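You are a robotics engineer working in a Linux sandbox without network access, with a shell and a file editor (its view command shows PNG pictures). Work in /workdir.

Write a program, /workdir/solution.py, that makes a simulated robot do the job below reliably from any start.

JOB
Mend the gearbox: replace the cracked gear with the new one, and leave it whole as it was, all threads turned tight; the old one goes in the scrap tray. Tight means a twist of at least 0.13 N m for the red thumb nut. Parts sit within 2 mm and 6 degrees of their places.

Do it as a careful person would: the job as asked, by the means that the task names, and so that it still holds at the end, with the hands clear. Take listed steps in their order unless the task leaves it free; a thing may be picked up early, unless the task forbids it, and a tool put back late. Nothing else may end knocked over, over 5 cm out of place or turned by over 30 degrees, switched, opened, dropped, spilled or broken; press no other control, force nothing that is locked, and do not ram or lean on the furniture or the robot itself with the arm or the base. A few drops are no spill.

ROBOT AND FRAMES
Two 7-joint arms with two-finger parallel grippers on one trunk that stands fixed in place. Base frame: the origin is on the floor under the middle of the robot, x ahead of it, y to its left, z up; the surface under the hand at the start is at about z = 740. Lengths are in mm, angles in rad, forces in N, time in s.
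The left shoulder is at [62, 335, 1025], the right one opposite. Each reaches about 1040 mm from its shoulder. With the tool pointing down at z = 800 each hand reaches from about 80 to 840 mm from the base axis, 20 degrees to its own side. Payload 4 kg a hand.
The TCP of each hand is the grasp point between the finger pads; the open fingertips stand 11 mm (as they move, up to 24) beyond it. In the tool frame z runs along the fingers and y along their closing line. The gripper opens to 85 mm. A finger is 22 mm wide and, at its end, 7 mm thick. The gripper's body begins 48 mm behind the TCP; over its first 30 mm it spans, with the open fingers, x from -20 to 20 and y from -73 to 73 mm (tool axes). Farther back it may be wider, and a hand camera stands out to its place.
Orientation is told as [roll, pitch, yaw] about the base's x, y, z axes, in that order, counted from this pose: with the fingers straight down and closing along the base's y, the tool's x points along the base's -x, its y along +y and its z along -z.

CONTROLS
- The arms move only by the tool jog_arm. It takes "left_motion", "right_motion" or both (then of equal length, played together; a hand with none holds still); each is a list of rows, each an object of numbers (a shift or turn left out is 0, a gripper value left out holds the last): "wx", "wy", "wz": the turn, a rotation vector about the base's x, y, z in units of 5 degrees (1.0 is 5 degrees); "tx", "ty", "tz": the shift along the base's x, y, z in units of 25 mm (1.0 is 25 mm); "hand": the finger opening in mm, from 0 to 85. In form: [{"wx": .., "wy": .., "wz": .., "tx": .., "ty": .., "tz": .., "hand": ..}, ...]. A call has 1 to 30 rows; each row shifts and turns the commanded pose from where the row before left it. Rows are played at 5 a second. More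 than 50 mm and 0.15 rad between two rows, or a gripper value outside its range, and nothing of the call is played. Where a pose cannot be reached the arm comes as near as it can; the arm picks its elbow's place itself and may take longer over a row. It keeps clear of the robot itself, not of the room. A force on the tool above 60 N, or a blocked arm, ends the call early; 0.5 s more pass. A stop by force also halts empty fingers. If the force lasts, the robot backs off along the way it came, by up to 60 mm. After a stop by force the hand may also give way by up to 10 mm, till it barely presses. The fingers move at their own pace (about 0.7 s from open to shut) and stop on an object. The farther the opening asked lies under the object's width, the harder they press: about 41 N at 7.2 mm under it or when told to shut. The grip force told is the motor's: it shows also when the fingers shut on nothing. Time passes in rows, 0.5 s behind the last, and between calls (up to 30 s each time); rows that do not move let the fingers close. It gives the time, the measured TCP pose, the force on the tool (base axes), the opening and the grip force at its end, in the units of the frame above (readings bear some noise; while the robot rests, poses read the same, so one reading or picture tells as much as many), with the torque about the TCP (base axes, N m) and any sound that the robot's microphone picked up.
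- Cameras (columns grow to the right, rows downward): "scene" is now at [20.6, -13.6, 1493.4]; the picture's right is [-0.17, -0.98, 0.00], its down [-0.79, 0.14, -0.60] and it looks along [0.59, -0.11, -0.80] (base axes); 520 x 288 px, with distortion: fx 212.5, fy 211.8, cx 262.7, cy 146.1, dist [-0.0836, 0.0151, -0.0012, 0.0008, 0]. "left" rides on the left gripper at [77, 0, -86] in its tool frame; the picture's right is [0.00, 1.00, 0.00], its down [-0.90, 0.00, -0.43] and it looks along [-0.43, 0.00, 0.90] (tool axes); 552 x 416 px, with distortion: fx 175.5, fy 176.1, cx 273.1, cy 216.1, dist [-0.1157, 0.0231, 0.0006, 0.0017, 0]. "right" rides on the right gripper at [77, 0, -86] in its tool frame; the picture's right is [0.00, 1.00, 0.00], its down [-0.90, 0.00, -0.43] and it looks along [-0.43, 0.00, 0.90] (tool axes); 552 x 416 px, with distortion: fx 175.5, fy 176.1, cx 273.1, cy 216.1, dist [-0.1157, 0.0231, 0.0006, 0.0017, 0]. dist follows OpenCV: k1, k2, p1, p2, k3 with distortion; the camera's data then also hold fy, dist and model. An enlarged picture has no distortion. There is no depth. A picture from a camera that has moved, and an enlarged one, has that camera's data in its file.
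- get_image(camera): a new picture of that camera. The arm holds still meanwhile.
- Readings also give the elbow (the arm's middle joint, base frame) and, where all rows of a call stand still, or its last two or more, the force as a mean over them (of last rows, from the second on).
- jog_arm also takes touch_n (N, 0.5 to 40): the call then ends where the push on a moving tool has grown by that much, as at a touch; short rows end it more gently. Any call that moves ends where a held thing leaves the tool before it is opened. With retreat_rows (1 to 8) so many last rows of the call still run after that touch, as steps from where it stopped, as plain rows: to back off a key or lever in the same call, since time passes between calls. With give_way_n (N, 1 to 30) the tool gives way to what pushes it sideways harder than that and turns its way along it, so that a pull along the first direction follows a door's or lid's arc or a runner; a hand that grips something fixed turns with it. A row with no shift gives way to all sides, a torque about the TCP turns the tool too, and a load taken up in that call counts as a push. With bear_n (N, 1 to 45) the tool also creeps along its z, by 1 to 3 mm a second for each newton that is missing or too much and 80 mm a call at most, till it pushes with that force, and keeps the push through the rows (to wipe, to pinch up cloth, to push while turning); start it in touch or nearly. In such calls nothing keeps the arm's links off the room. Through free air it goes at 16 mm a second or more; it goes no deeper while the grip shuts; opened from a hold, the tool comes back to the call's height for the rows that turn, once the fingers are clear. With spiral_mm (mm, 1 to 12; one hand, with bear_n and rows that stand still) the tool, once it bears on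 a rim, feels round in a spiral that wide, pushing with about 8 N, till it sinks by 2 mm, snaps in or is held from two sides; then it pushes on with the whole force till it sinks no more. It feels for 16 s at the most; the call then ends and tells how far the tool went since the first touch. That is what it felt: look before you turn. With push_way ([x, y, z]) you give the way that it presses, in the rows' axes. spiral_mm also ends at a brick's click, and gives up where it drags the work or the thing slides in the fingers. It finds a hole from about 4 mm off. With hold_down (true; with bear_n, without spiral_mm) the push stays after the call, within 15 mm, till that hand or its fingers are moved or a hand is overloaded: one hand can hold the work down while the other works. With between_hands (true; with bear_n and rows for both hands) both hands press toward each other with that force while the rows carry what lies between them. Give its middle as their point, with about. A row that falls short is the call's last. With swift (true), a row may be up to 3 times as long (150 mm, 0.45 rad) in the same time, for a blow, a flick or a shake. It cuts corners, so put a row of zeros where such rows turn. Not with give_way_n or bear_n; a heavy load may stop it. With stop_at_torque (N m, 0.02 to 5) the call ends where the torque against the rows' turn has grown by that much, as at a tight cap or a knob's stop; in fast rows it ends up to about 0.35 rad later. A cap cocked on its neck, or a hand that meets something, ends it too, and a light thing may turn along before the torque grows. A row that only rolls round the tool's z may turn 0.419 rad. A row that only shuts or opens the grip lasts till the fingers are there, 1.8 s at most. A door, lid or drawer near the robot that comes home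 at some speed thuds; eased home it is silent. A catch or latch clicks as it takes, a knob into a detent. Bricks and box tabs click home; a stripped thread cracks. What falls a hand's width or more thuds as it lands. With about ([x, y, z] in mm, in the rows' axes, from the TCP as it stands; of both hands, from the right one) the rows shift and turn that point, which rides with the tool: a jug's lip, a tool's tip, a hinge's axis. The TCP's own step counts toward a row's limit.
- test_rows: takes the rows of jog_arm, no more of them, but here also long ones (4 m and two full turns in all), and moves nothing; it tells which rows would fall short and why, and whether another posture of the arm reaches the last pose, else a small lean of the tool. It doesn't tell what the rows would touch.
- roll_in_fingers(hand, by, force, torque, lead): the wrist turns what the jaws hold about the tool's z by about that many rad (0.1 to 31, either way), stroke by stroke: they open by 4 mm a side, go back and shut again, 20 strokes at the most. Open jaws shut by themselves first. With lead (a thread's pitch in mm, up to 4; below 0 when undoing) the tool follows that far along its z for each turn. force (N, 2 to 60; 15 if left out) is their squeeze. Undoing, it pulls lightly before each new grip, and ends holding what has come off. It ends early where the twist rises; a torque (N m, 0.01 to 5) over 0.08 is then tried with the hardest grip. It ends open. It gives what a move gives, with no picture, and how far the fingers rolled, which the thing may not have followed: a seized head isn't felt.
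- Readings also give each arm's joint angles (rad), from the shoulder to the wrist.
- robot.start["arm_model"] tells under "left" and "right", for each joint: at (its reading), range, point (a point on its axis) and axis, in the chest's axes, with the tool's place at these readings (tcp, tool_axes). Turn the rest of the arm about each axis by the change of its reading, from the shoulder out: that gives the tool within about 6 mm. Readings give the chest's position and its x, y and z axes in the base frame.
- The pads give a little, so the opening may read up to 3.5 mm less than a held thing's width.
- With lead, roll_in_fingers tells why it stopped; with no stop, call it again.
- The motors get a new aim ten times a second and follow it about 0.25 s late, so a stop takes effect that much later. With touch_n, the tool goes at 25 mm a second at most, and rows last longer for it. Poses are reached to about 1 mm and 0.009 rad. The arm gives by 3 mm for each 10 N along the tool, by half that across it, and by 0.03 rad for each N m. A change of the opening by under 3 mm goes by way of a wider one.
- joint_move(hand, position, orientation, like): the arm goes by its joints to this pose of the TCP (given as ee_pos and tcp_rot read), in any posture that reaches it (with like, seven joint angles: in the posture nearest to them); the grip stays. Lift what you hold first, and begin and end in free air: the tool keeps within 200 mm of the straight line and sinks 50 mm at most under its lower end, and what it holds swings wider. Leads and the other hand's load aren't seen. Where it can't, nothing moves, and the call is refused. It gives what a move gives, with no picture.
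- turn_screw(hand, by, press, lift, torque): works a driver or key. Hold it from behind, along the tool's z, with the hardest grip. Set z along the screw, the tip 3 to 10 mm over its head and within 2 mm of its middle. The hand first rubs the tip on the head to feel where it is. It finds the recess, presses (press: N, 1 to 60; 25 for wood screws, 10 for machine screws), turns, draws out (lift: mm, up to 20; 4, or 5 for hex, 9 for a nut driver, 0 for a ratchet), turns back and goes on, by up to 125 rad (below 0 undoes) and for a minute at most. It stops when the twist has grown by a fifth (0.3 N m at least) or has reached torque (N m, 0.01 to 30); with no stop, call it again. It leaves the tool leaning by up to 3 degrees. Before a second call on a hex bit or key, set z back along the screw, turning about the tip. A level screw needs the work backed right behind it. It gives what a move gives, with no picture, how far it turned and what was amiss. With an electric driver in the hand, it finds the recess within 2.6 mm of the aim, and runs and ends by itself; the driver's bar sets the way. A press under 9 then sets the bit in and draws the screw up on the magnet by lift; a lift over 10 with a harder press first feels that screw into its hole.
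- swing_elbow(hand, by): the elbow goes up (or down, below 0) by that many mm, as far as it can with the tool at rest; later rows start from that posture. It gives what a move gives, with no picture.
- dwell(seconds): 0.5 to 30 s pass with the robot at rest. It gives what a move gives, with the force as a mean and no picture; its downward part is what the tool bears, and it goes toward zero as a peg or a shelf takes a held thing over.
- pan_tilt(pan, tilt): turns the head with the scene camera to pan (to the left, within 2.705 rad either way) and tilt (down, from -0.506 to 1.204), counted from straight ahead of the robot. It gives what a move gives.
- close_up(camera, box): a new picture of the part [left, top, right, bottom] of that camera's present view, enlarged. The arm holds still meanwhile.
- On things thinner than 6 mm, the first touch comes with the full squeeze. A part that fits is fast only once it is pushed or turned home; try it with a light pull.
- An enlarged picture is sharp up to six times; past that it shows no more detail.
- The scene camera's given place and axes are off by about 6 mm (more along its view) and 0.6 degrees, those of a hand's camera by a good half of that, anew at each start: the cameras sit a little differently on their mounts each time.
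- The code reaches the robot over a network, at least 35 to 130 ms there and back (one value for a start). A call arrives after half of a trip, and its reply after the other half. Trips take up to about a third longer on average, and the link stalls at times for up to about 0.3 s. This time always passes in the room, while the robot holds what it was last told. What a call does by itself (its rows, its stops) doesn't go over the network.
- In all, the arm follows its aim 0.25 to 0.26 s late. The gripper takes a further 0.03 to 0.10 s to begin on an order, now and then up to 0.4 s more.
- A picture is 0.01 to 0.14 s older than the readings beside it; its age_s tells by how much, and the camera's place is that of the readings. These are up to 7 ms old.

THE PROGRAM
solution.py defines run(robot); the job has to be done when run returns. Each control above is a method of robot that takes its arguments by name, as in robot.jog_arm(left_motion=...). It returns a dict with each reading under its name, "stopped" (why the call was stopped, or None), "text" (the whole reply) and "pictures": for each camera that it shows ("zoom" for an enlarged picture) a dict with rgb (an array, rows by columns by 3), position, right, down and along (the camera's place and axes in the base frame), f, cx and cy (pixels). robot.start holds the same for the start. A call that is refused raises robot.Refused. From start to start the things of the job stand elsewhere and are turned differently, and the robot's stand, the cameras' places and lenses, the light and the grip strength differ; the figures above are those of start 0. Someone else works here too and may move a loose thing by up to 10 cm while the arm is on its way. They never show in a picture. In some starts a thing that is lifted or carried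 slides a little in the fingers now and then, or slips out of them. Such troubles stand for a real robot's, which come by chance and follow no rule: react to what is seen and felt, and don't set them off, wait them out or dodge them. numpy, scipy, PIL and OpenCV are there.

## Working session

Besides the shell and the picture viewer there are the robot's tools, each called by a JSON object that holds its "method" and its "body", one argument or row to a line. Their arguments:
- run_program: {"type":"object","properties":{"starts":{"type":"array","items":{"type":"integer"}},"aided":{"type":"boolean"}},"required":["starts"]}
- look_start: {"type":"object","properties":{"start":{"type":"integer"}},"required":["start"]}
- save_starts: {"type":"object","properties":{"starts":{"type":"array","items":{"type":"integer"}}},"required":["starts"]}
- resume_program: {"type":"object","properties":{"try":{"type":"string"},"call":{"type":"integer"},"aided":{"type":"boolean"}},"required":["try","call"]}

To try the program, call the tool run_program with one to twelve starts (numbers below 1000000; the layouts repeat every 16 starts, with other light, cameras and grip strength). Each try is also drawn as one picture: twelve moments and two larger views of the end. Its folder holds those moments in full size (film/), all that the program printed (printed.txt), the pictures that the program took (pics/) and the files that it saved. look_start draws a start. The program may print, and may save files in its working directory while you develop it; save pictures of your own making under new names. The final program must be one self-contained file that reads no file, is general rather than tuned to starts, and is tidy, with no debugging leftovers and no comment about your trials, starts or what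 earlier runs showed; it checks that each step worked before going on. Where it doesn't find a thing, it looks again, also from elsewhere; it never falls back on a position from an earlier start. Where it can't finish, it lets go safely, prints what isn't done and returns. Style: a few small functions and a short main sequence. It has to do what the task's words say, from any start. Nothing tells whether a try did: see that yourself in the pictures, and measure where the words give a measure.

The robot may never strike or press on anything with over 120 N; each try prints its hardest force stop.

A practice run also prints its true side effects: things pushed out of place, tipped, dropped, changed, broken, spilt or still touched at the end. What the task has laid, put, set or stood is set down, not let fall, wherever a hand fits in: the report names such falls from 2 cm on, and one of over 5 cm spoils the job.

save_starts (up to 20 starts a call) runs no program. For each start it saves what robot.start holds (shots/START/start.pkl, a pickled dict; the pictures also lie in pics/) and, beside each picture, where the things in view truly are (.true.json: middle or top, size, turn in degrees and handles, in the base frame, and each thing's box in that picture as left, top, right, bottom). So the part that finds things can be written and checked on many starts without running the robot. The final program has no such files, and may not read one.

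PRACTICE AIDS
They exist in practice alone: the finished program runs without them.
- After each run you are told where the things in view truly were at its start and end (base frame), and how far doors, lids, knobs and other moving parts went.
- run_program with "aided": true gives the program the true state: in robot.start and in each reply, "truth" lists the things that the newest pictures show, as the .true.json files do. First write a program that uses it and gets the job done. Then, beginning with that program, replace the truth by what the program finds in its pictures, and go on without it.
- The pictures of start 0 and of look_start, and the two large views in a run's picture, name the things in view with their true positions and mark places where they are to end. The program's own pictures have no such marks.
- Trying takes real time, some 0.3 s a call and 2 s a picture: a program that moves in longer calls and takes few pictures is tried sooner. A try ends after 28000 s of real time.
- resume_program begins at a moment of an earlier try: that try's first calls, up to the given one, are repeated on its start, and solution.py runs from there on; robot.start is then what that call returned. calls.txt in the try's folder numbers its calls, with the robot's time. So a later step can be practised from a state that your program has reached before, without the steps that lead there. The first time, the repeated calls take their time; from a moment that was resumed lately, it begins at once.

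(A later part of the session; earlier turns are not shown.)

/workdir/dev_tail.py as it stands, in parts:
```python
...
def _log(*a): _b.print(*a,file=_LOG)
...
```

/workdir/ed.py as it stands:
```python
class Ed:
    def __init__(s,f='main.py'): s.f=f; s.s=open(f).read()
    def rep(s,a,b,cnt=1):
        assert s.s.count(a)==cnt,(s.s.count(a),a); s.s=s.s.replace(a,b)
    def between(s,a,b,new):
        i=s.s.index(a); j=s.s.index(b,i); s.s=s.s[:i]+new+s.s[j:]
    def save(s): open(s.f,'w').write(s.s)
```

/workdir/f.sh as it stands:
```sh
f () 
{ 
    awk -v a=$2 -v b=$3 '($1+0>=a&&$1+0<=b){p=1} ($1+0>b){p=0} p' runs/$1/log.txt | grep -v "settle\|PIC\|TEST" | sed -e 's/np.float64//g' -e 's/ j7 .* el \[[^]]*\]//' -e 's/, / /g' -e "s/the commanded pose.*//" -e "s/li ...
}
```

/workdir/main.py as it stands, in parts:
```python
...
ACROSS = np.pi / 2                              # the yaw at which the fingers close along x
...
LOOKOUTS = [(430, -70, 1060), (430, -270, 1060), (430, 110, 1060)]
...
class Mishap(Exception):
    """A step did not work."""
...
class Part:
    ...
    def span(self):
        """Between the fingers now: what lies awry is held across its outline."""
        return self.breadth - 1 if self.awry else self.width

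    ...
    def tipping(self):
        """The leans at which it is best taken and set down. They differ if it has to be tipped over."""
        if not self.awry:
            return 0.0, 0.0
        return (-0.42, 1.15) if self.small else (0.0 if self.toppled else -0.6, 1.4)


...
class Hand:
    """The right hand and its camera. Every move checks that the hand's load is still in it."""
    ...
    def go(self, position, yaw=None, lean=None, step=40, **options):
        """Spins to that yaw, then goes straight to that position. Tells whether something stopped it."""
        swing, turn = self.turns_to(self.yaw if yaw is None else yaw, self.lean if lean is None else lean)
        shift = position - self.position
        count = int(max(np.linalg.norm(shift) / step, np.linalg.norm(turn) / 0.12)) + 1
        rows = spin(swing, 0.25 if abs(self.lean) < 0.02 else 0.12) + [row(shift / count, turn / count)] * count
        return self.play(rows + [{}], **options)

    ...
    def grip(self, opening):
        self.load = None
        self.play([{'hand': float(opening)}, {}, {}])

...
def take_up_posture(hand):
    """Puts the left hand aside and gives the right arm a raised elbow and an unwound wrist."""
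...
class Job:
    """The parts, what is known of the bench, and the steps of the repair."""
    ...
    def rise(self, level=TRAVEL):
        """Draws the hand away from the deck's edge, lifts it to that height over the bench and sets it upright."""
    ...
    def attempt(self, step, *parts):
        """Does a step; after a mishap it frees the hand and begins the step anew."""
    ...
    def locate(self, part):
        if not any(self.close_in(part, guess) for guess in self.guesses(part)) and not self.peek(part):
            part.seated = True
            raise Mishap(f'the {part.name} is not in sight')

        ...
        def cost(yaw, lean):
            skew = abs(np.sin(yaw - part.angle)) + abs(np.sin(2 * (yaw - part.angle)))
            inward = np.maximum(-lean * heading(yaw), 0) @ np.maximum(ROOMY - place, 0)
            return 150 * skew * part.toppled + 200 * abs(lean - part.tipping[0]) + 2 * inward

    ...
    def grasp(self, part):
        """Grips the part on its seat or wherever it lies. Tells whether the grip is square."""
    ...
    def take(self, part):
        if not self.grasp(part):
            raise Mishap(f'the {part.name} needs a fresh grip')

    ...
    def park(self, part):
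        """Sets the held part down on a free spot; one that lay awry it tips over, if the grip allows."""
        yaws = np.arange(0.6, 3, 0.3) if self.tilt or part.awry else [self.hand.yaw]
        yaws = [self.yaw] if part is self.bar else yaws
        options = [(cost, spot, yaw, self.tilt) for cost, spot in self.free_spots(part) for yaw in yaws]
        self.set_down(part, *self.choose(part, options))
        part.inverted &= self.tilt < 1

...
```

```bash
cd /workdir; . ./f.sh; grep -n "PRINT" runs/029_start2/log.txt | head -3; f 029_start2 36 95 | head -70
```

```text
62:PRINT TIPPED
124:PRINT the new gear is not in sight
137:PRINT the new gear slipped out of the fingers
  # close_in ('new gear' True [362.8 -301.2 740.1] (1.064) False)
  # choose ('new gear' [-241.0 121.0 0.0] [3.22 -0.6] 'crowd' (0.0))
38 _flip>tip>grasp>grip 50.4 [363.0 -224.6 889.7] [0.004 -0.002 1.571] F [-0.07 0.18 -0.08] w 40.6 0.0 
39 _flip>tip>grasp>go 55.8 [393.9 -299.8 888.5] [-0.004 -0.598 -3.061] F [0.0 1.0 -0.2] w 40.6 0.0 
40 _flip>tip>grasp>lower>go 60.3 [395.0 -297.2 798.2] [0.003 -0.604 -3.065] F [1.1 -0.3 0.4] w 40.6 0.0 
41 _flip>tip>grasp>lower>go 62.7 [375.4 -301.3 771.6] [-0.004 -0.599 -3.051] F [-0.1 0.4 0.9] w 40.6 0.1 ["stopped in row 9 (right hand): touch 
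46 _flip>tip>grasp>grip 68.1 [377.7 -299.8 773.7] [-0.005 -0.6 -3.06] F [-0.22 0.14 0.59] w 27.2 38.4 
  # choose ('new gear' [60.0 140.0 0.0] [2.7 1.4] 'crowd' (0.0))
49 _flip>tip>park>set_down>carry>rise>go 73.2 [377.5 -300.6 890.6] [0.005 -0.602 -3.065] F [0.2 -0.6 0.0] w 27.2 38.3 
50 _flip>tip>park>set_down>carry>rise>go 75.2 [377.6 -300.1 890.0] [-0.002 0.002 -3.058] F [0.5 0.0 -0.2] w 27.1 38.8 
51 _flip>tip>park>set_down>carry>go 80.0 [325.9 8.9 891.5] [-0.026 1.396 2.672] F [0.2 0.5 -1.5] w 27.4 38.4 
52 _flip>tip>park>set_down>lower>go 84.9 [327.6 6.3 788.7] [0.033 1.402 2.728] F [-0.7 0.4 -0.5] w 27.4 38.6 
53 _flip>tip>park>set_down>lower>go 86.6 [326.9 7.4 778.5] [0.012 1.402 2.711] F [-0.1 0.9 0.2] w 27.4 38.9 ["stopped in row 6 (right hand): touch 
54 _flip>tip>park>set_down>grip 88.0 [326.9 7.5 778.6] [0.012 1.402 2.711] F [0.19 -0.08 -0.18] w 41.5 0.0 
55 _flip>tip>park>set_down>rise>go 90.3 [326.8 8.0 889.4] [0.01 1.4 2.717] F [-0.8 -0.3 -0.1] w 41.5 0.0 
56 _flip>tip>park>set_down>rise>go 93.5 [327.2 7.8 889.4] [-0.005 0.002 2.716] F [1.0 0.2 0.7] w 41.5 0.1 
PRINT TIPPED
57 _flip>again>take>grasp>locate>g>close_in>sight>go 95.7 [342.7 77.2 888.8] [-0.002 0.003 1.566] F [0.0 0.3 0.4] w 41.5 0.1 
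  # close_in ('new gear' False [344.0 -0.4 740.1] (2.7) False)
59 _flip>again>take>grasp>locate>guesses>survey>go 97.9 [431.6 -70.5 1061.9] [0.003 -0.002 1.574] F [-0.1 0.0 -0.6] w 41.5 0.0 
61 _flip>again>take>grasp>locate>guesses>survey>go 99.7 [431.3 -271.2 1060.2] [0.002 -0.002 1.574] F [-0.4 -0.1 -0.7] w 41.5 0.1 
63 _flip>again>take>grasp>locate>guesses>survey>go 102.7 [427.5 108.6 1060.7] [-0.007 0.002 1.564] F [0.5 1.0 0.2] w 41.5 0.0 
65 _flip>again>take>grasp>locate>g>close_in>sight>go 106.0 [663.3 8.6 969.8] [-0.005 -0.005 1.574] F [-2.1 0.3 3.6] w 41.2 0.1 ['right hand out of reach approached as far
  # close_in ('new gear' False [344.0 -0.4 740.1] (2.7) False)
  # close_in ('new gear' False [344.0 -0.4 740.1] (2.7) False)
67 _flip>again>take>grasp>locate>g>close_in>sight>go 109.2 [354.2 87.1 886.9] [0.0 0.0 1.567] F [-0.6 0.6 0.6] w 41.5 0.0 
  # close_in ('new gear' False [344.0 -0.4 740.1] (2.7) False)
69 _flip>again>take>grasp>locate>g>close_in>sight>go 110.2 [350.5 60.1 891.3] [0.0 -0.002 1.567] F [-0.1 -0.6 0.1] w 41.5 0.0 
  # close_in ('new gear' False [344.0 -0.4 740.1] (2.7) False)
71 _flip>again>take>grasp>locate>g>close_in>sight>go 111.8 [482.3 15.7 890.7] [0.003 0.002 1.578] F [-0.5 -0.8 -0.4] w 41.5 0.1 
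  # close_in ('new gear' False [344.0 -0.4 740.1] (2.7) False)
73 _flip>again>take>grasp>locate>g>close_in>sight>go 113.5 [347.1 17.6 890.6] [-0.004 0.005 1.569] F [-0.9 -0.2 0.1] w 41.5 0.1 
  # close_in ('new gear' False [344.0 -0.4 740.1] (2.7) False)
75 _flip>again>take>grasp>locate>g>close_in>sight>go 115.1 [482.3 -64.5 886.5] [0.002 -0.005 1.571] F [0.6 -0.2 0.2] w 41.5 0.2 
  # close_in ('new gear' False [344.0 -0.4 740.1] (2.7) False)
77 _flip>again>take>grasp>locate>g>close_in>sight>go 116.8 [344.3 -63.3 891.0] [0.0 0.002 1.569] F [0.4 0.3 0.1] w 41.5 0.2 
  # close_in ('new gear' False [344.0 -0.4 740.1] (2.7) False)
79 _flip>again>take>grasp>locate>g>close_in>sight>go 118.8 [487.2 95.8 891.5] [0.002 0.004 1.569] F [0.4 0.3 -0.4] w 41.5 0.0 
  # close_in ('new gear' False [344.0 -0.4 740.1] (2.7) False)
81 _flip>again>take>grasp>locate>g>close_in>sight>go 120.4 [340.6 95.2 889.8] [-0.002 -0.005 1.571] F [-0.3 -0.2 -0.1] w 41.5 0.2 
  # close_in ('new gear' False [344.0 -0.4 740.1] (2.7) False)
83 _flip>again>take>grasp>locate>g>close_in>sight>go 123.4 [508.9 -220.9 887.2] [0.001 -0.004 1.571] F [0.1 -0.4 -0.8] w 41.5 0.1 
  # close_in ('new gear' False [344.0 -0.4 740.1] (2.7) False)
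85 _flip>again>take>grasp>locate>guesses>survey>go 125.4 [540.8 -96.7 1092.2] [-0.002 0.007 1.571] F [-0.1 0.8 -0.2] w 41.5 0.0 
87 _flip>again>take>grasp>locate>guesses>survey>go 127.4 [338.4 -100.0 1058.9] [0.002 0.0 1.571] F [0.3 -0.1 0.7] w 41.5 0.1 
89 _flip>again>take>grasp>locate>guesses>survey>go 129.1 [362.2 -220.2 1060.7] [-0.002 -0.005 1.573] F [-0.6 -0.4 0.3] w 41.5 0.1 
91 _flip>again>take>grasp>locate>guesses>survey>go 130.9 [519.0 -301.2 1091.8] [0.0 -0.005 1.573] F [0.1 0.0 0.5] w 41.5 0.0 
93 _flip>again>take>grasp>locate>g>close_in>sight>go 135.0 [346.0 70.7 888.2] [0.005 0.003 1.573] F [0.0 0.5 0.4] w 41.5 0.1 
  # close_in ('new gear' False [344.0 -0.4 740.1] (2.7) False)
95 _flip>again>take>grasp>locate>g>close_in>sight>go 136.8 [488.6 26.8 890.0] [-0.003 0.009 1.565] F [0.1 -0.4 0.4] w 41.5 0.1 
```

```bash
cd /workdir; for s in 1 11; do echo == $s; n=$(grep -n "in the way of the green" runs/029_start$s/log.txt | head -1 | cut -d: -f1); sed -n "$((n-12)),$((n+45))p" runs/029_start$s/log.txt | grep -v "settle\|TEST" | sed -e 's/np.float64//g' -e 's/ j7 .* el \[[^]]*\]//' -e 's/, / /g' -e "s/the commanded pose.*//" -e "s/lies on the row.*//" -e 's/ Mz [^ ]*//' -e 's/_flip>//' | cut -c1-170; done
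```

```text
== 1
718 tip>grasp>grip 1499.9 [393.9 -13.6 775.0] [-0.007 -0.6 1.648] F [-0.19 0.05 -0.04] w 19.7 39.9 
  # choose ('green gear' [105.0 90.0 0.0] [2.7 1.4] 'crowd' (0.1))
720 tip>park>set_down>carry>rise>go 1502.8 [394.4 -13.8 890.0] [0.0 -0.597 1.646] F [-0.4 0.7 -1.6] w 19.7 39.7 
721 tip>park>set_down>carry>rise>go 1504.7 [394.1 -14.3 889.4] [0.007 -0.005 1.646] F [-0.4 -0.3 -0.9] w 19.7 39.9 
722 tip>park>set_down>carry>go 1510.2 [376.4 4.7 890.7] [-0.031 1.409 2.667] F [-0.3 -0.3 -0.5] w 19.7 40.1 
723 tip>park>set_down>lower>go 1515.2 [376.9 2.1 788.6] [-0.014 1.391 2.691] F [0.5 1.2 -0.5] w 19.7 40.1 
724 tip>park>set_down>lower>go 1516.5 [377.2 3.1 785.4] [0.007 1.395 2.71] F [0.9 0.6 0.7] w 19.7 40.2 ["stopped in row 3 (right hand): touch 
PRINT something is in the way of the green gear
  # choose ('green gear' [150.0 90.0 0.0] [2.7 1.4] 'crowd' (0.3))
726 free_hand>park>set_down>carry>rise>go 1519.1 [378.1 0.9 890.2] [-0.002 1.4 2.711] F [-0.3 0.2 -0.2] w 19.7 39.5 
PRINT the green gear slipped out of the fingers
727 free_hand>grip 1520.6 [378.1 1.0 890.1] [0.0 1.4 2.711] F [0.1 -0.01 -0.19] w 27.5 0.1 ['heard: thud']
728 free_hand>rise>go 1523.8 [377.4 3.4 889.4] [0.002 -0.004 2.712] F [-0.4 0.6 0.1] w 27.5 0.0 
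729 tip>locate>g>close_in>sight>go 1526.0 [377.7 77.8 887.8] [0.0 -0.004 1.567] F [-0.5 -0.7 -1.0] w 27.5 0.1 
730 PIC 044__flip-tip-locate-g-close_in-sight-look.pkl [197 47 346 204]
731 tip>locate>g>close_in>sight>go 1527.2 [388.4 56.2 891.0] [-0.005 0.002 1.573] F [-0.1 -0.4 -0.6] w 27.5 0.1 
732 PIC 045__flip-tip-locate-g-close_in-sight-look.pkl [200 49 346 204]
  # close_in ('green gear' True [388.4 -20.5 746.5] (1.571) False)
733 tip>grasp>locate>g>close_in>sight>go 1528.3 [389.5 55.9 889.5] [0.003 0.002 1.574] F [-0.7 1.2 -0.6] w 27.5 0.2 
734 PIC 046__flip-tip-grasp-locate-g-close_in-sight-look.pkl [199 49 347 205]
  # close_in ('green gear' True [388.2 -20.6 739.9] (3.142) False)
  # choose ('green gear' [90.0 96.0 0.0] [1.57 -0.6] 'crowd' (0.0))
736 tip>grasp>grip 1530.7 [389.5 55.9 889.8] [0.003 0.0 1.574] F [-0.11 0.08 -0.14] w 34.5 0.0 
737 tip>grasp>go 1535.8 [388.9 -54.1 892.5] [0.0 -0.599 1.566] F [0.3 0.2 0.4] w 34.5 0.1 
738 tip>grasp>lower>go 1540.3 [386.6 -48.8 803.3] [0.002 -0.599 1.572] F [-0.5 0.1 0.4] w 34.5 0.0 
739 tip>grasp>lower>go 1542.5 [388.3 -31.9 776.1] [0.0 -0.599 1.572] F [-0.3 0.8 0.2] w 34.5 0.1 
744 tip>grasp>grip 1548.2 [388.2 -31.4 774.8] [0.0 -0.599 1.573] F [0.23 0.18 0.07] w 0.0 32.3 
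PRINT the fingers missed the green gear
745 free_hand>grip 1549.8 [388.2 -31.4 774.8] [0.0 -0.599 1.573] F [-0.12 -0.17 0.16] w 26.0 0.1 
746 free_hand>rise>go 1552.3 [388.4 -31.6 890.5] [0.0 -0.598 1.574] F [-0.4 -0.3 0.1] w 26.0 0.0 
747 free_hand>rise>go 1554.1 [387.4 -31.1 890.5] [-0.002 0.0 1.569] F [0.4 -0.1 0.1] w 26.0 0.1 
748 tip>locate>g>close_in>sight>go 1555.6 [387.5 58.3 888.6] [-0.002 0.002 1.569] F [0.7 -0.1 -0.2] w 26.0 0.0 
749 PIC 047__flip-tip-locate-g-close_in-sight-look.pkl [198 46 346 203]
750 tip>locate>g>close_in>sight>go 1556.7 [378.2 75.2 890.2] [0.005 -0.002 1.576] F [-0.5 0.1 0.3] w 26.0 0.1 
751 PIC 048__flip-tip-locate-g-close_in-sight-look.pkl [199 49 346 204]
  # close_in ('green gear' True [377.4 -0.6 739.9] (4.515) True)
752 tip>grasp>locate>g>close_in>sight>go 1557.9 [377.9 75.1 890.1] [-0.001 0.0 1.567] F [-0.3 0.8 -0.4] w 26.0 0.0 
753 PIC 049__flip-tip-grasp-locate-g-close_in-sight-look.pkl [199 50 346 205]
  # close_in ('green gear' True [377.4 -0.5 739.9] (4.515) True)
  # choose ('green gear' [110.0 106.0 0.0] [1.37 0.0] 'crowd' (0.0))
755 tip>grasp>grip 1560.1 [377.9 75.1 890.0] [-0.001 0.0 1.567] F [0.03 0.0 -0.03] w 34.0 0.1 
756 tip>grasp>go 1564.2 [376.2 -2.9 893.5] [-0.002 0.0 1.375] F [-0.8 0.2 -0.3] w 34.0 0.0 
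757 tip>grasp>lower>go 1568.6 [378.6 0.1 804.2] [-0.002 0.0 1.375] F [0.0 0.6 0.4] w 34.0 0.2 
758 tip>grasp>lower>go 1569.8 [378.6 1.1 802.1] [-0.002 0.0 1.375] F [-0.2 0.9 0.8] w 34.0 0.1 ["stopped in row 3 (right hand): touch 
== 11
773 tip>grasp>grip 1571.8 [265.7 152.7 775.9] [0.005 -0.602 1.752] F [0.01 -0.11 -0.14] w 19.8 43.4 
  # choose ('green gear' [105.0 90.0 0.0] [2.7 1.4] 'crowd' (0.0))
775 tip>park>set_down>carry>rise>go 1574.9 [266.7 151.2 891.7] [0.005 -0.602 1.752] F [-0.3 -0.6 0.3] w 19.8 44.2 
776 tip>park>set_down>carry>rise>go 1576.9 [265.9 152.6 889.9] [-0.009 0.002 1.754] F [0.3 0.0 0.1] w 19.8 43.4 
777 tip>park>set_down>carry>go 1582.0 [327.0 53.7 889.3] [0.014 1.398 2.709] F [0.5 -0.1 -0.4] w 19.8 43.8 
778 tip>park>set_down>lower>go 1586.8 [326.1 53.0 791.3] [0.014 1.396 2.716] F [0.2 -0.1 -0.3] w 19.8 44.2 
779 tip>park>set_down>lower>go 1588.3 [328.0 53.4 785.7] [-0.035 1.401 2.667] F [0.1 -0.3 1.0] w 19.8 44.0 ["stopped in row 5 (right hand): touch 
PRINT something is in the way of the green gear
  # choose ('green gear' [105.0 100.0 0.0] [2.7 1.4] 'crowd' (0.0))
781 free_hand>park>set_down>carry>rise>go 1591.3 [328.1 53.7 889.9] [0.005 1.402 2.669] F [-0.2 -0.6 0.2] w 19.8 43.8 
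PRINT the green gear slipped out of the fingers
782 free_hand>grip 1592.7 [328.0 53.7 889.8] [0.007 1.402 2.671] F [0.18 -0.02 -0.09] w 27.0 0.0 ['heard: thud']
783 free_hand>rise>go 1595.9 [327.5 53.3 890.2] [-0.002 0.002 2.672] F [-0.2 -0.1 0.1] w 27.0 0.0 
784 tip>locate>g>close_in>sight>go 1598.2 [327.4 130.4 890.6] [0.0 0.0 1.571] F [-0.5 -0.7 0.6] w 27.0 0.1 
785 PIC 049__flip-tip-locate-g-close_in-sight-look.pkl [196 45 349 207]
786 tip>locate>g>close_in>sight>go 1599.2 [330.2 99.6 891.2] [0.0 -0.004 1.569] F [0.9 1.0 -0.6] w 27.0 0.1 
787 PIC 050__flip-tip-locate-g-close_in-sight-look.pkl [196 44 349 206]
  # close_in ('green gear' True [330.0 24.1 740.4] (4.421) True)
788 tip>grasp>locate>g>close_in>sight>go 1600.3 [329.8 101.0 889.7] [0.005 0.007 1.569] F [0.8 -0.1 -0.4] w 27.0 0.1 
789 PIC 051__flip-tip-grasp-locate-g-close_in-sight-look.pkl [196 46 348 208]
  # close_in ('green gear' True [330.3 24.3 740.4] (4.391) True)
  # choose ('green gear' [84.0 104.0 0.0] [1.25 0.0] 'crowd' (0.0))
791 tip>grasp>grip 1602.3 [329.8 101.1 890.0] [0.004 0.005 1.569] F [0.1 0.05 0.01] w 34.5 0.0 
792 tip>grasp>go 1606.6 [329.8 23.8 888.1] [-0.002 0.0 1.253] F [0.5 -0.4 0.3] w 34.5 0.0 
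793 tip>grasp>lower>go 1610.6 [330.7 24.0 809.2] [-0.002 0.002 1.253] F [0.3 0.2 0.4] w 34.5 0.2 
794 tip>grasp>lower>go 1612.1 [330.9 24.0 800.0] [0.0 -0.002 1.25] F [0.9 0.6 0.5] w 34.5 0.3 ["stopped in row 4 (right hand): touch 
797 tip>grasp>grip 1615.6 [330.3 24.5 801.9] [0.0 -0.002 1.25] F [0.18 0.07 0.36] w 0.0 30.7 
PRINT the fingers missed the green gear
798 free_hand>grip 1617.1 [330.3 24.5 801.9] [0.0 -0.002 1.25] F [-0.11 -0.09 0.04] w 25.9 0.0 
799 free_hand>rise>go 1619.1 [328.5 23.1 890.5] [0.0 -0.002 1.25] F [0.7 0.2 0.3] w 25.9 0.1 
800 tip>locate>g>close_in>sight>go 1620.8 [330.6 104.2 893.6] [0.002 0.002 1.567] F [0.5 1.2 0.7] w 25.9 0.1 
801 PIC 052__flip-tip-locate-g-close_in-sight-look.pkl [197 43 348 204]
802 tip>locate>g>close_in>sight>go 1622.1 [317.8 148.7 886.8] [0.002 0.002 1.567] F [0.1 0.0 0.0] w 25.9 0.1 
803 PIC 053__flip-tip-locate-g-close_in-sight-look.pkl [195 44 350 209]
  # close_in ('green gear' True [318.2 71.1 740.4] (2.356) True)
804 tip>grasp>locate>g>close_in>sight>go 1623.1 [319.3 147.6 890.5] [0.002 0.002 1.576] F [-0.8 0.7 0.7] w 25.9 0.0 
805 PIC 054__flip-tip-grasp-locate-g-close_in-sight-look.pkl [198 46 350 207]
  # close_in ('green gear' True [318.3 71.1 740.4] (1.93) True)
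  # choose ('green gear' [131.0 116.0 0.0] [1.93 0.0] 'crowd' (0.0))
807 tip>grasp>grip 1625.2 [319.2 147.6 890.2] [0.002 0.002 1.576] F [-0.12 -0.15 0.07] w 33.8 0.0 
808 tip>grasp>go 1629.5 [319.1 74.1 891.4] [-0.002 -0.002 1.929] F [-0.3 -0.1 -0.2] w 33.8 0.1 
809 tip>grasp>lower>go 1633.6 [318.2 68.4 808.8] [0.0 -0.002 1.929] F [-1.2 0.8 0.4] w 33.8 0.0 
810 tip>grasp>lower>go 1635.0 [318.5 68.4 801.9] [0.0 -0.002 1.929] F [0.6 0.3 0.8] w 33.8 0.2 ["stopped in row 3 (right hand): touch 
815 tip>grasp>grip 1640.4 [318.3 71.6 803.3] [-0.002 -0.002 1.929] F [0.14 0.11 0.28] w 0.0 35.5 
```

```bash
cd /workdir; . ./f.sh; cat pm.py | head -30; ls runs/029_start2/*.pkl | sed -n 15,20p; n=$(grep -n "nut slipped" runs/029_start12/log.txt | head -1 | cut -d: -f1); sed -n "$((n-22)),$((n+8))p" runs/029_start12/log.txt | grep -v "settle\|TEST" | sed -e 's/np.float64//g' -e 's/ j7 .* el \[[^]]*\]//' -e 's/, / /g' -e "s/the commanded pose.*//" -e "s/lies on the row.*//" -e 's/ Mz [^ ]*//' -e 's/_flip>//' | cut -c1-190;  n=$(grep -n "new gear slipped" runs/029_start12/log.txt | head -1 | cut -d: -f1); sed -n "$((n-8)),$((n+3))p" runs/029_start12/log.txt | grep -v "settle\|TEST" | sed -e 's/np.float64//g' -e 's/ j7 .* el \[[^]]*\]//' -e 's/, / /g' -e "s/the commanded pose.*//" -e "s/lies on the row.*//" -e 's/ Mz [^ ]*//' -e 's/_flip>//' | cut -c1-190
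```

```text
import sys,pickle,glob
from PIL import Image, ImageDraw
out=sys.argv[1]; cols=int(sys.argv[2]); sc=float(sys.argv[3]); fs=sys.argv[4:]
ims=[Image.fromarray(pickle.load(open(f,'rb'))['pic']['rgb']) for f in fs]
ims=[i.resize((int(i.width*sc),int(i.height*sc)),Image.LANCZOS) for i in ims]
w=max(i.width for i in ims); h=max(i.height for i in ims)
m=Image.new('RGB',(w*cols,h*((len(ims)+cols-1)//cols)))
for k,i in enumerate(ims):
    ImageDraw.Draw(i).text((3,3),'/'.join(fs[k].split('/')[-2:]),fill=(255,255,0))
    m.paste(i,(w*(k%cols),h*(k//cols)))
m.save(out)
runs/029_start2/015__flip-tip-locate-g-close_in-sight-look.pkl
runs/029_start2/016__flip-tip-grasp-locate-g-close_in-sight-look.pkl
runs/029_start2/017__flip-again-take-grasp-locate-g-close_in-sight-look.pkl
runs/029_start2/018__flip-again-take-grasp-locate-guesses-survey.pkl
runs/029_start2/019__flip-again-take-grasp-locate-guesses-survey.pkl
runs/029_start2/020__flip-again-take-grasp-locate-guesses-survey.pkl
606 free_hand>park>set_down>lower>go 895.5 [438.3 112.8 759.8] [0.002 1.154 2.704] F [0.4 0.2 0.5] w 19.0 36.3 ["stopped in row 7 (right hand): touch 
607 free_hand>park>set_down>grip 896.9 [438.3 112.8 759.8] [0.002 1.154 2.704] F [0.11 0.12 0.11] w 32.7 0.0 
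608 free_hand>park>set_down>rise>go 899.4 [438.4 112.7 891.8] [0.002 1.154 2.702] F [0.9 0.0 -0.2] w 32.7 0.1 
609 free_hand>park>set_down>rise>go 902.2 [439.5 112.4 890.8] [0.0 0.006 2.703] F [-0.4 -0.1 0.1] w 32.7 0.0 
610 free_hand>grip 903.5 [439.1 112.7 890.8] [0.0 0.004 2.703] F [0.08 0.14 0.11] w 40.8 0.2 
611 put_on:thumb>take>grasp>locate>g>close_in>sight>go 905.7 [452.3 182.2 888.9] [-0.003 0.002 1.573] F [0.2 0.3 0.1] w 40.8 0.2 
612 PIC 043__flip-put_on_thumb-take-grasp-locate-g-close_in-sight-look.pkl [209 63 333 195]
  # close_in ('thumb nut' True [457.0 103.8 740.1] (2.715) True)
  # choose ('thumb nut' [163.0 127.0 0.0] [2.71 -0.18] 'crowd' (0.0))
614 put_on:thumb>take>grasp>grip 908.2 [452.4 182.0 889.2] [-0.003 0.0 1.573] F [-0.04 0.08 0.1] w 32.7 0.0 
615 put_on:thumb>take>grasp>go 913.4 [467.7 101.9 890.4] [0.002 -0.18 2.712] F [-1.1 -0.7 0.1] w 32.7 0.1 
616 put_on:thumb>take>grasp>lower>go 917.7 [463.7 99.5 802.6] [0.002 -0.18 2.712] F [1.1 0.5 0.0] w 32.7 0.1 
617 put_on:thumb>take>grasp>lower>go 920.1 [461.8 101.5 766.9] [-0.002 -0.18 2.719] F [0.6 0.4 0.0] w 32.7 0.1 
619 put_on:thumb>take>grasp>grip 922.6 [459.8 102.6 767.1] [-0.002 -0.18 2.719] F [0.27 -0.11 -0.17] w 18.6 37.2 
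PRINT the thumb nut needs a fresh grip
  # choose ('thumb nut' [210.0 100.0 0.0] [1.5 -0.18] 'crowd' (0.0))
621 free_hand>park>set_down>carry>rise>go 928.0 [460.5 103.0 891.6] [0.003 -0.187 2.717] F [0.1 0.5 -0.3] w 18.6 37.0 
622 free_hand>park>set_down>carry>rise>go 929.1 [460.6 103.0 891.7] [-0.002 0.007 2.715] F [-0.1 -0.6 -0.8] w 18.6 36.2 
623 free_hand>park>set_down>carry>go 931.4 [482.9 148.0 889.0] [-0.004 -0.181 1.501] F [-0.9 0.0 -0.7] w 0.0 28.9 ['heard: thud']
PRINT the thumb nut slipped out of the fingers
624 free_hand>grip 932.9 [482.8 148.1 889.2] [-0.005 -0.181 1.501] F [-0.05 0.14 -0.11] w 25.8 0.1 ['heard: thud thud']
625 free_hand>rise>go 934.1 [482.3 148.0 888.0] [0.003 0.0 1.499] F [0.0 0.3 -0.1] w 25.8 0.1 
626 put_on:thumb>take>grasp>locate>g>close_in>sight>go 935.5 [483.1 226.0 891.7] [0.0 -0.002 1.569] F [0.0 0.6 0.3] w 25.8 0.1 
627 PIC 044__flip-put_on_thumb-take-grasp-locate-g-close_in-sight-look.pkl [210 62 333 193]
  # close_in ('thumb nut' False [482.9 148.0 740.1] (2.715) True)
628 put_on:thumb>take>grasp>locate>guesses>survey>go 938.7 [428.4 -71.3 1060.0] [0.0 0.0 1.569] F [0.4 -0.1 -0.1] w 25.8 0.1 
629 PIC 045__flip-put_on_thumb-take-grasp-locate-guesses-survey.pkl None
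630 put_on:thumb>take>grasp>locate>guesses>survey>go 940.7 [430.9 -269.2 1057.6] [0.0 -0.002 1.578] F [0.1 0.1 0.0] w 25.8 0.0 
223 tip>grasp>grip 320.4 [445.0 17.4 773.3] [0.0 -0.6 1.669] F [0.02 -0.41 3.11] w 26.4 36.6 
  # choose ('new gear' [90.0 140.0 0.0] [2.7 1.4] 'crowd' (0.0))
225 tip>park>set_down>carry>rise>go 325.5 [444.2 17.4 887.8] [0.006 -0.599 1.667] F [-0.3 -0.2 0.1] w 26.4 36.7 
226 tip>park>set_down>carry>rise>go 327.2 [444.7 17.0 888.7] [-0.003 -0.002 1.67] F [-0.1 0.0 -0.7] w 26.4 37.1 
227 tip>park>set_down>carry>go 329.6 [441.1 21.0 887.5] [0.0 0.085 2.714] F [-0.8 1.8 0.6] w 0.0 23.0 ['stopped in row 8 (right hand): the held thing left the tool; 
PRINT the new gear slipped out of the fingers
228 free_hand>grip 331.0 [443.6 19.3 887.5] [0.0 0.087 2.702] F [0.13 0.1 0.0] w 26.0 0.1 
229 tip>locate>g>close_in>sight>go 334.1 [439.6 98.8 891.0] [0.002 0.004 1.576] F [-0.1 -0.6 0.7] w 26.0 0.1 
230 PIC 029__flip-tip-locate-g-close_in-sight-look.pkl [196 46 345 205]
```

```bash
cd /workdir; python3 pm.py m1.png 3 0.8 runs/029_start2/017_* runs/029_start11/053_* runs/029_start5/$(ls runs/029_start5 | grep close_in | tail -1)
```

```text
(no output)
```

View /workdir/m1.png

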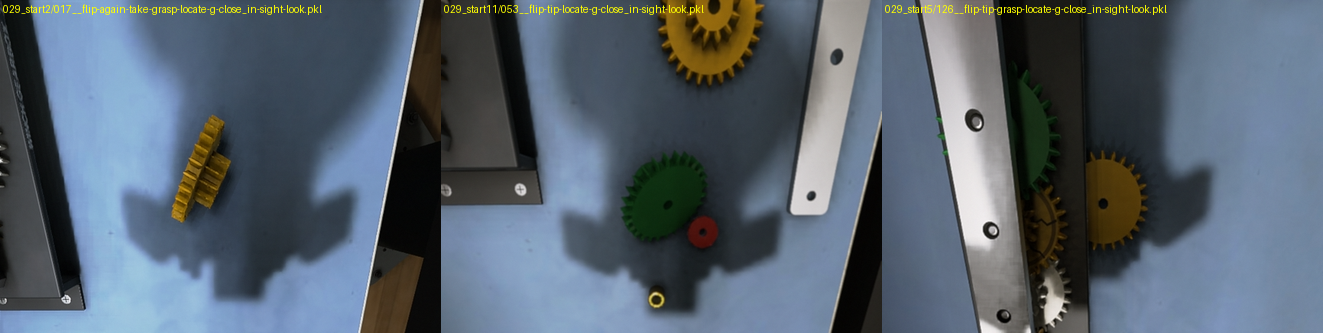

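```bash
cd /workdir; cp main.py main_v7.py; cat > e8.py <<'E'
from ed import Ed
e=Ed()
e.rep("blob.breadth > 0.6 * blob.length]","blob.breadth > 0.28 * blob.length]")
e.rep("be it flat or askew.","be it flat, askew or on edge.")
e.rep("sorted(options, key=total)[:150]:","sorted(options, key=total)[:300:5]:")
e.rep('''        leans = np.arange(min(part.tipping[0], -0.48), 1.15, 0.06).round(2)
        return [(cost(yaw, lean), place, yaw, lean) for yaw in yaws if -0.05 < yaw < 3.6 for lean in leans]
''','''        low, high = (3.1, 5.2) if part.inverted else (-0.05, 3.6)
        leans = np.arange(min(part.tipping[0], -0.48), 1.15, 0.06).round(2)
        return [(cost(yaw, lean), place, yaw, lean) for yaw in yaws if low < yaw < high for lean in leans]
''')
e.rep("costs += part.awry * np.maximum(-spots[:, 1], 0)","costs += part.awry * 2 * np.abs(spots[:, 1] + 20)   # there the arm can lean both ways")
e.rep('''        yaws = np.arange(0.6, 3, 0.3) if self.tilt or part.awry''','''        if abs(self.hand.lean) > 0.1:
            self.rise()
        yaws = np.arange(0.6, 3, 0.3) if self.tilt or part.awry''')
e.save()
E
python3 e8.py
cat > flip_tail.py <<'E'

_span=Part.span.fget
Part.span=property(lambda p: p.width if getattr(p,'hub',0) and not p.toppled else _span(p))
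_cg=Hand.can_go; _N=[0]
def _cg2(s,*a):
    r=_cg(s,*a); _N[0]+=not r
    if not r: _log('  # unreachable',np.round(a[0][2]).tolist(),np.round(a[1:],2).tolist())
    if _N[0]>400: raise RuntimeError('too many tests')
    return r
_cg2.__name__='can_go'; Hand.can_go=_cg2
def _flip(robot):
    job=Job(robot); hand=job.hand; take_up_posture(hand); job.attempt(job.find_gearbox)
    def again(part):
        job.take(part); job.park(part)
    def tip(part):
        job.locate(part)
        if part.toppled: return
        part.inverted=True; part.hub=1
        try:
            job.grasp(part); t=job.tilt
            try: job.park(part)
            except Mishap as m:
                print(m); hand.grip(part.opening+10); job.rise()
        finally: part.hub=0
        if t<1: raise Mishap('not tipped yet')
    try:
        job.attempt(tip,job.new); print('TIPPED'); job.attempt(again,job.new); print('RIGHTED')
        if int(job.new.place[0]*100)%3==0:
            nut=job.nuts[0]
            job.attempt(job.take_off,nut); job.attempt(tip,nut); print('TIPPED nut'); job.attempt(job.put_on,nut); print('RIGHTED nut')
        else:
            for part in (*job.nuts,job.bar,job.sleeve,job.green): job.attempt(job.take_off,part)
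            for part in (job.green,job.green):
                job.attempt(tip,part); print('TIPPED',part.name); job.attempt(again,part); print('RIGHTED')
    except Mishap as m: print('Stopped',m)
    job.hand.go(np.array(LOOKOUTS[0]), ACROSS, 0.0)
_main=_flip
def print(*a): _log('PRINT',*a)
E
cat main.py dev_tail.py flip_tail.py > solution.py; python3 -c "import solution"; rm -f log.txt
```

```text
(no output)
```

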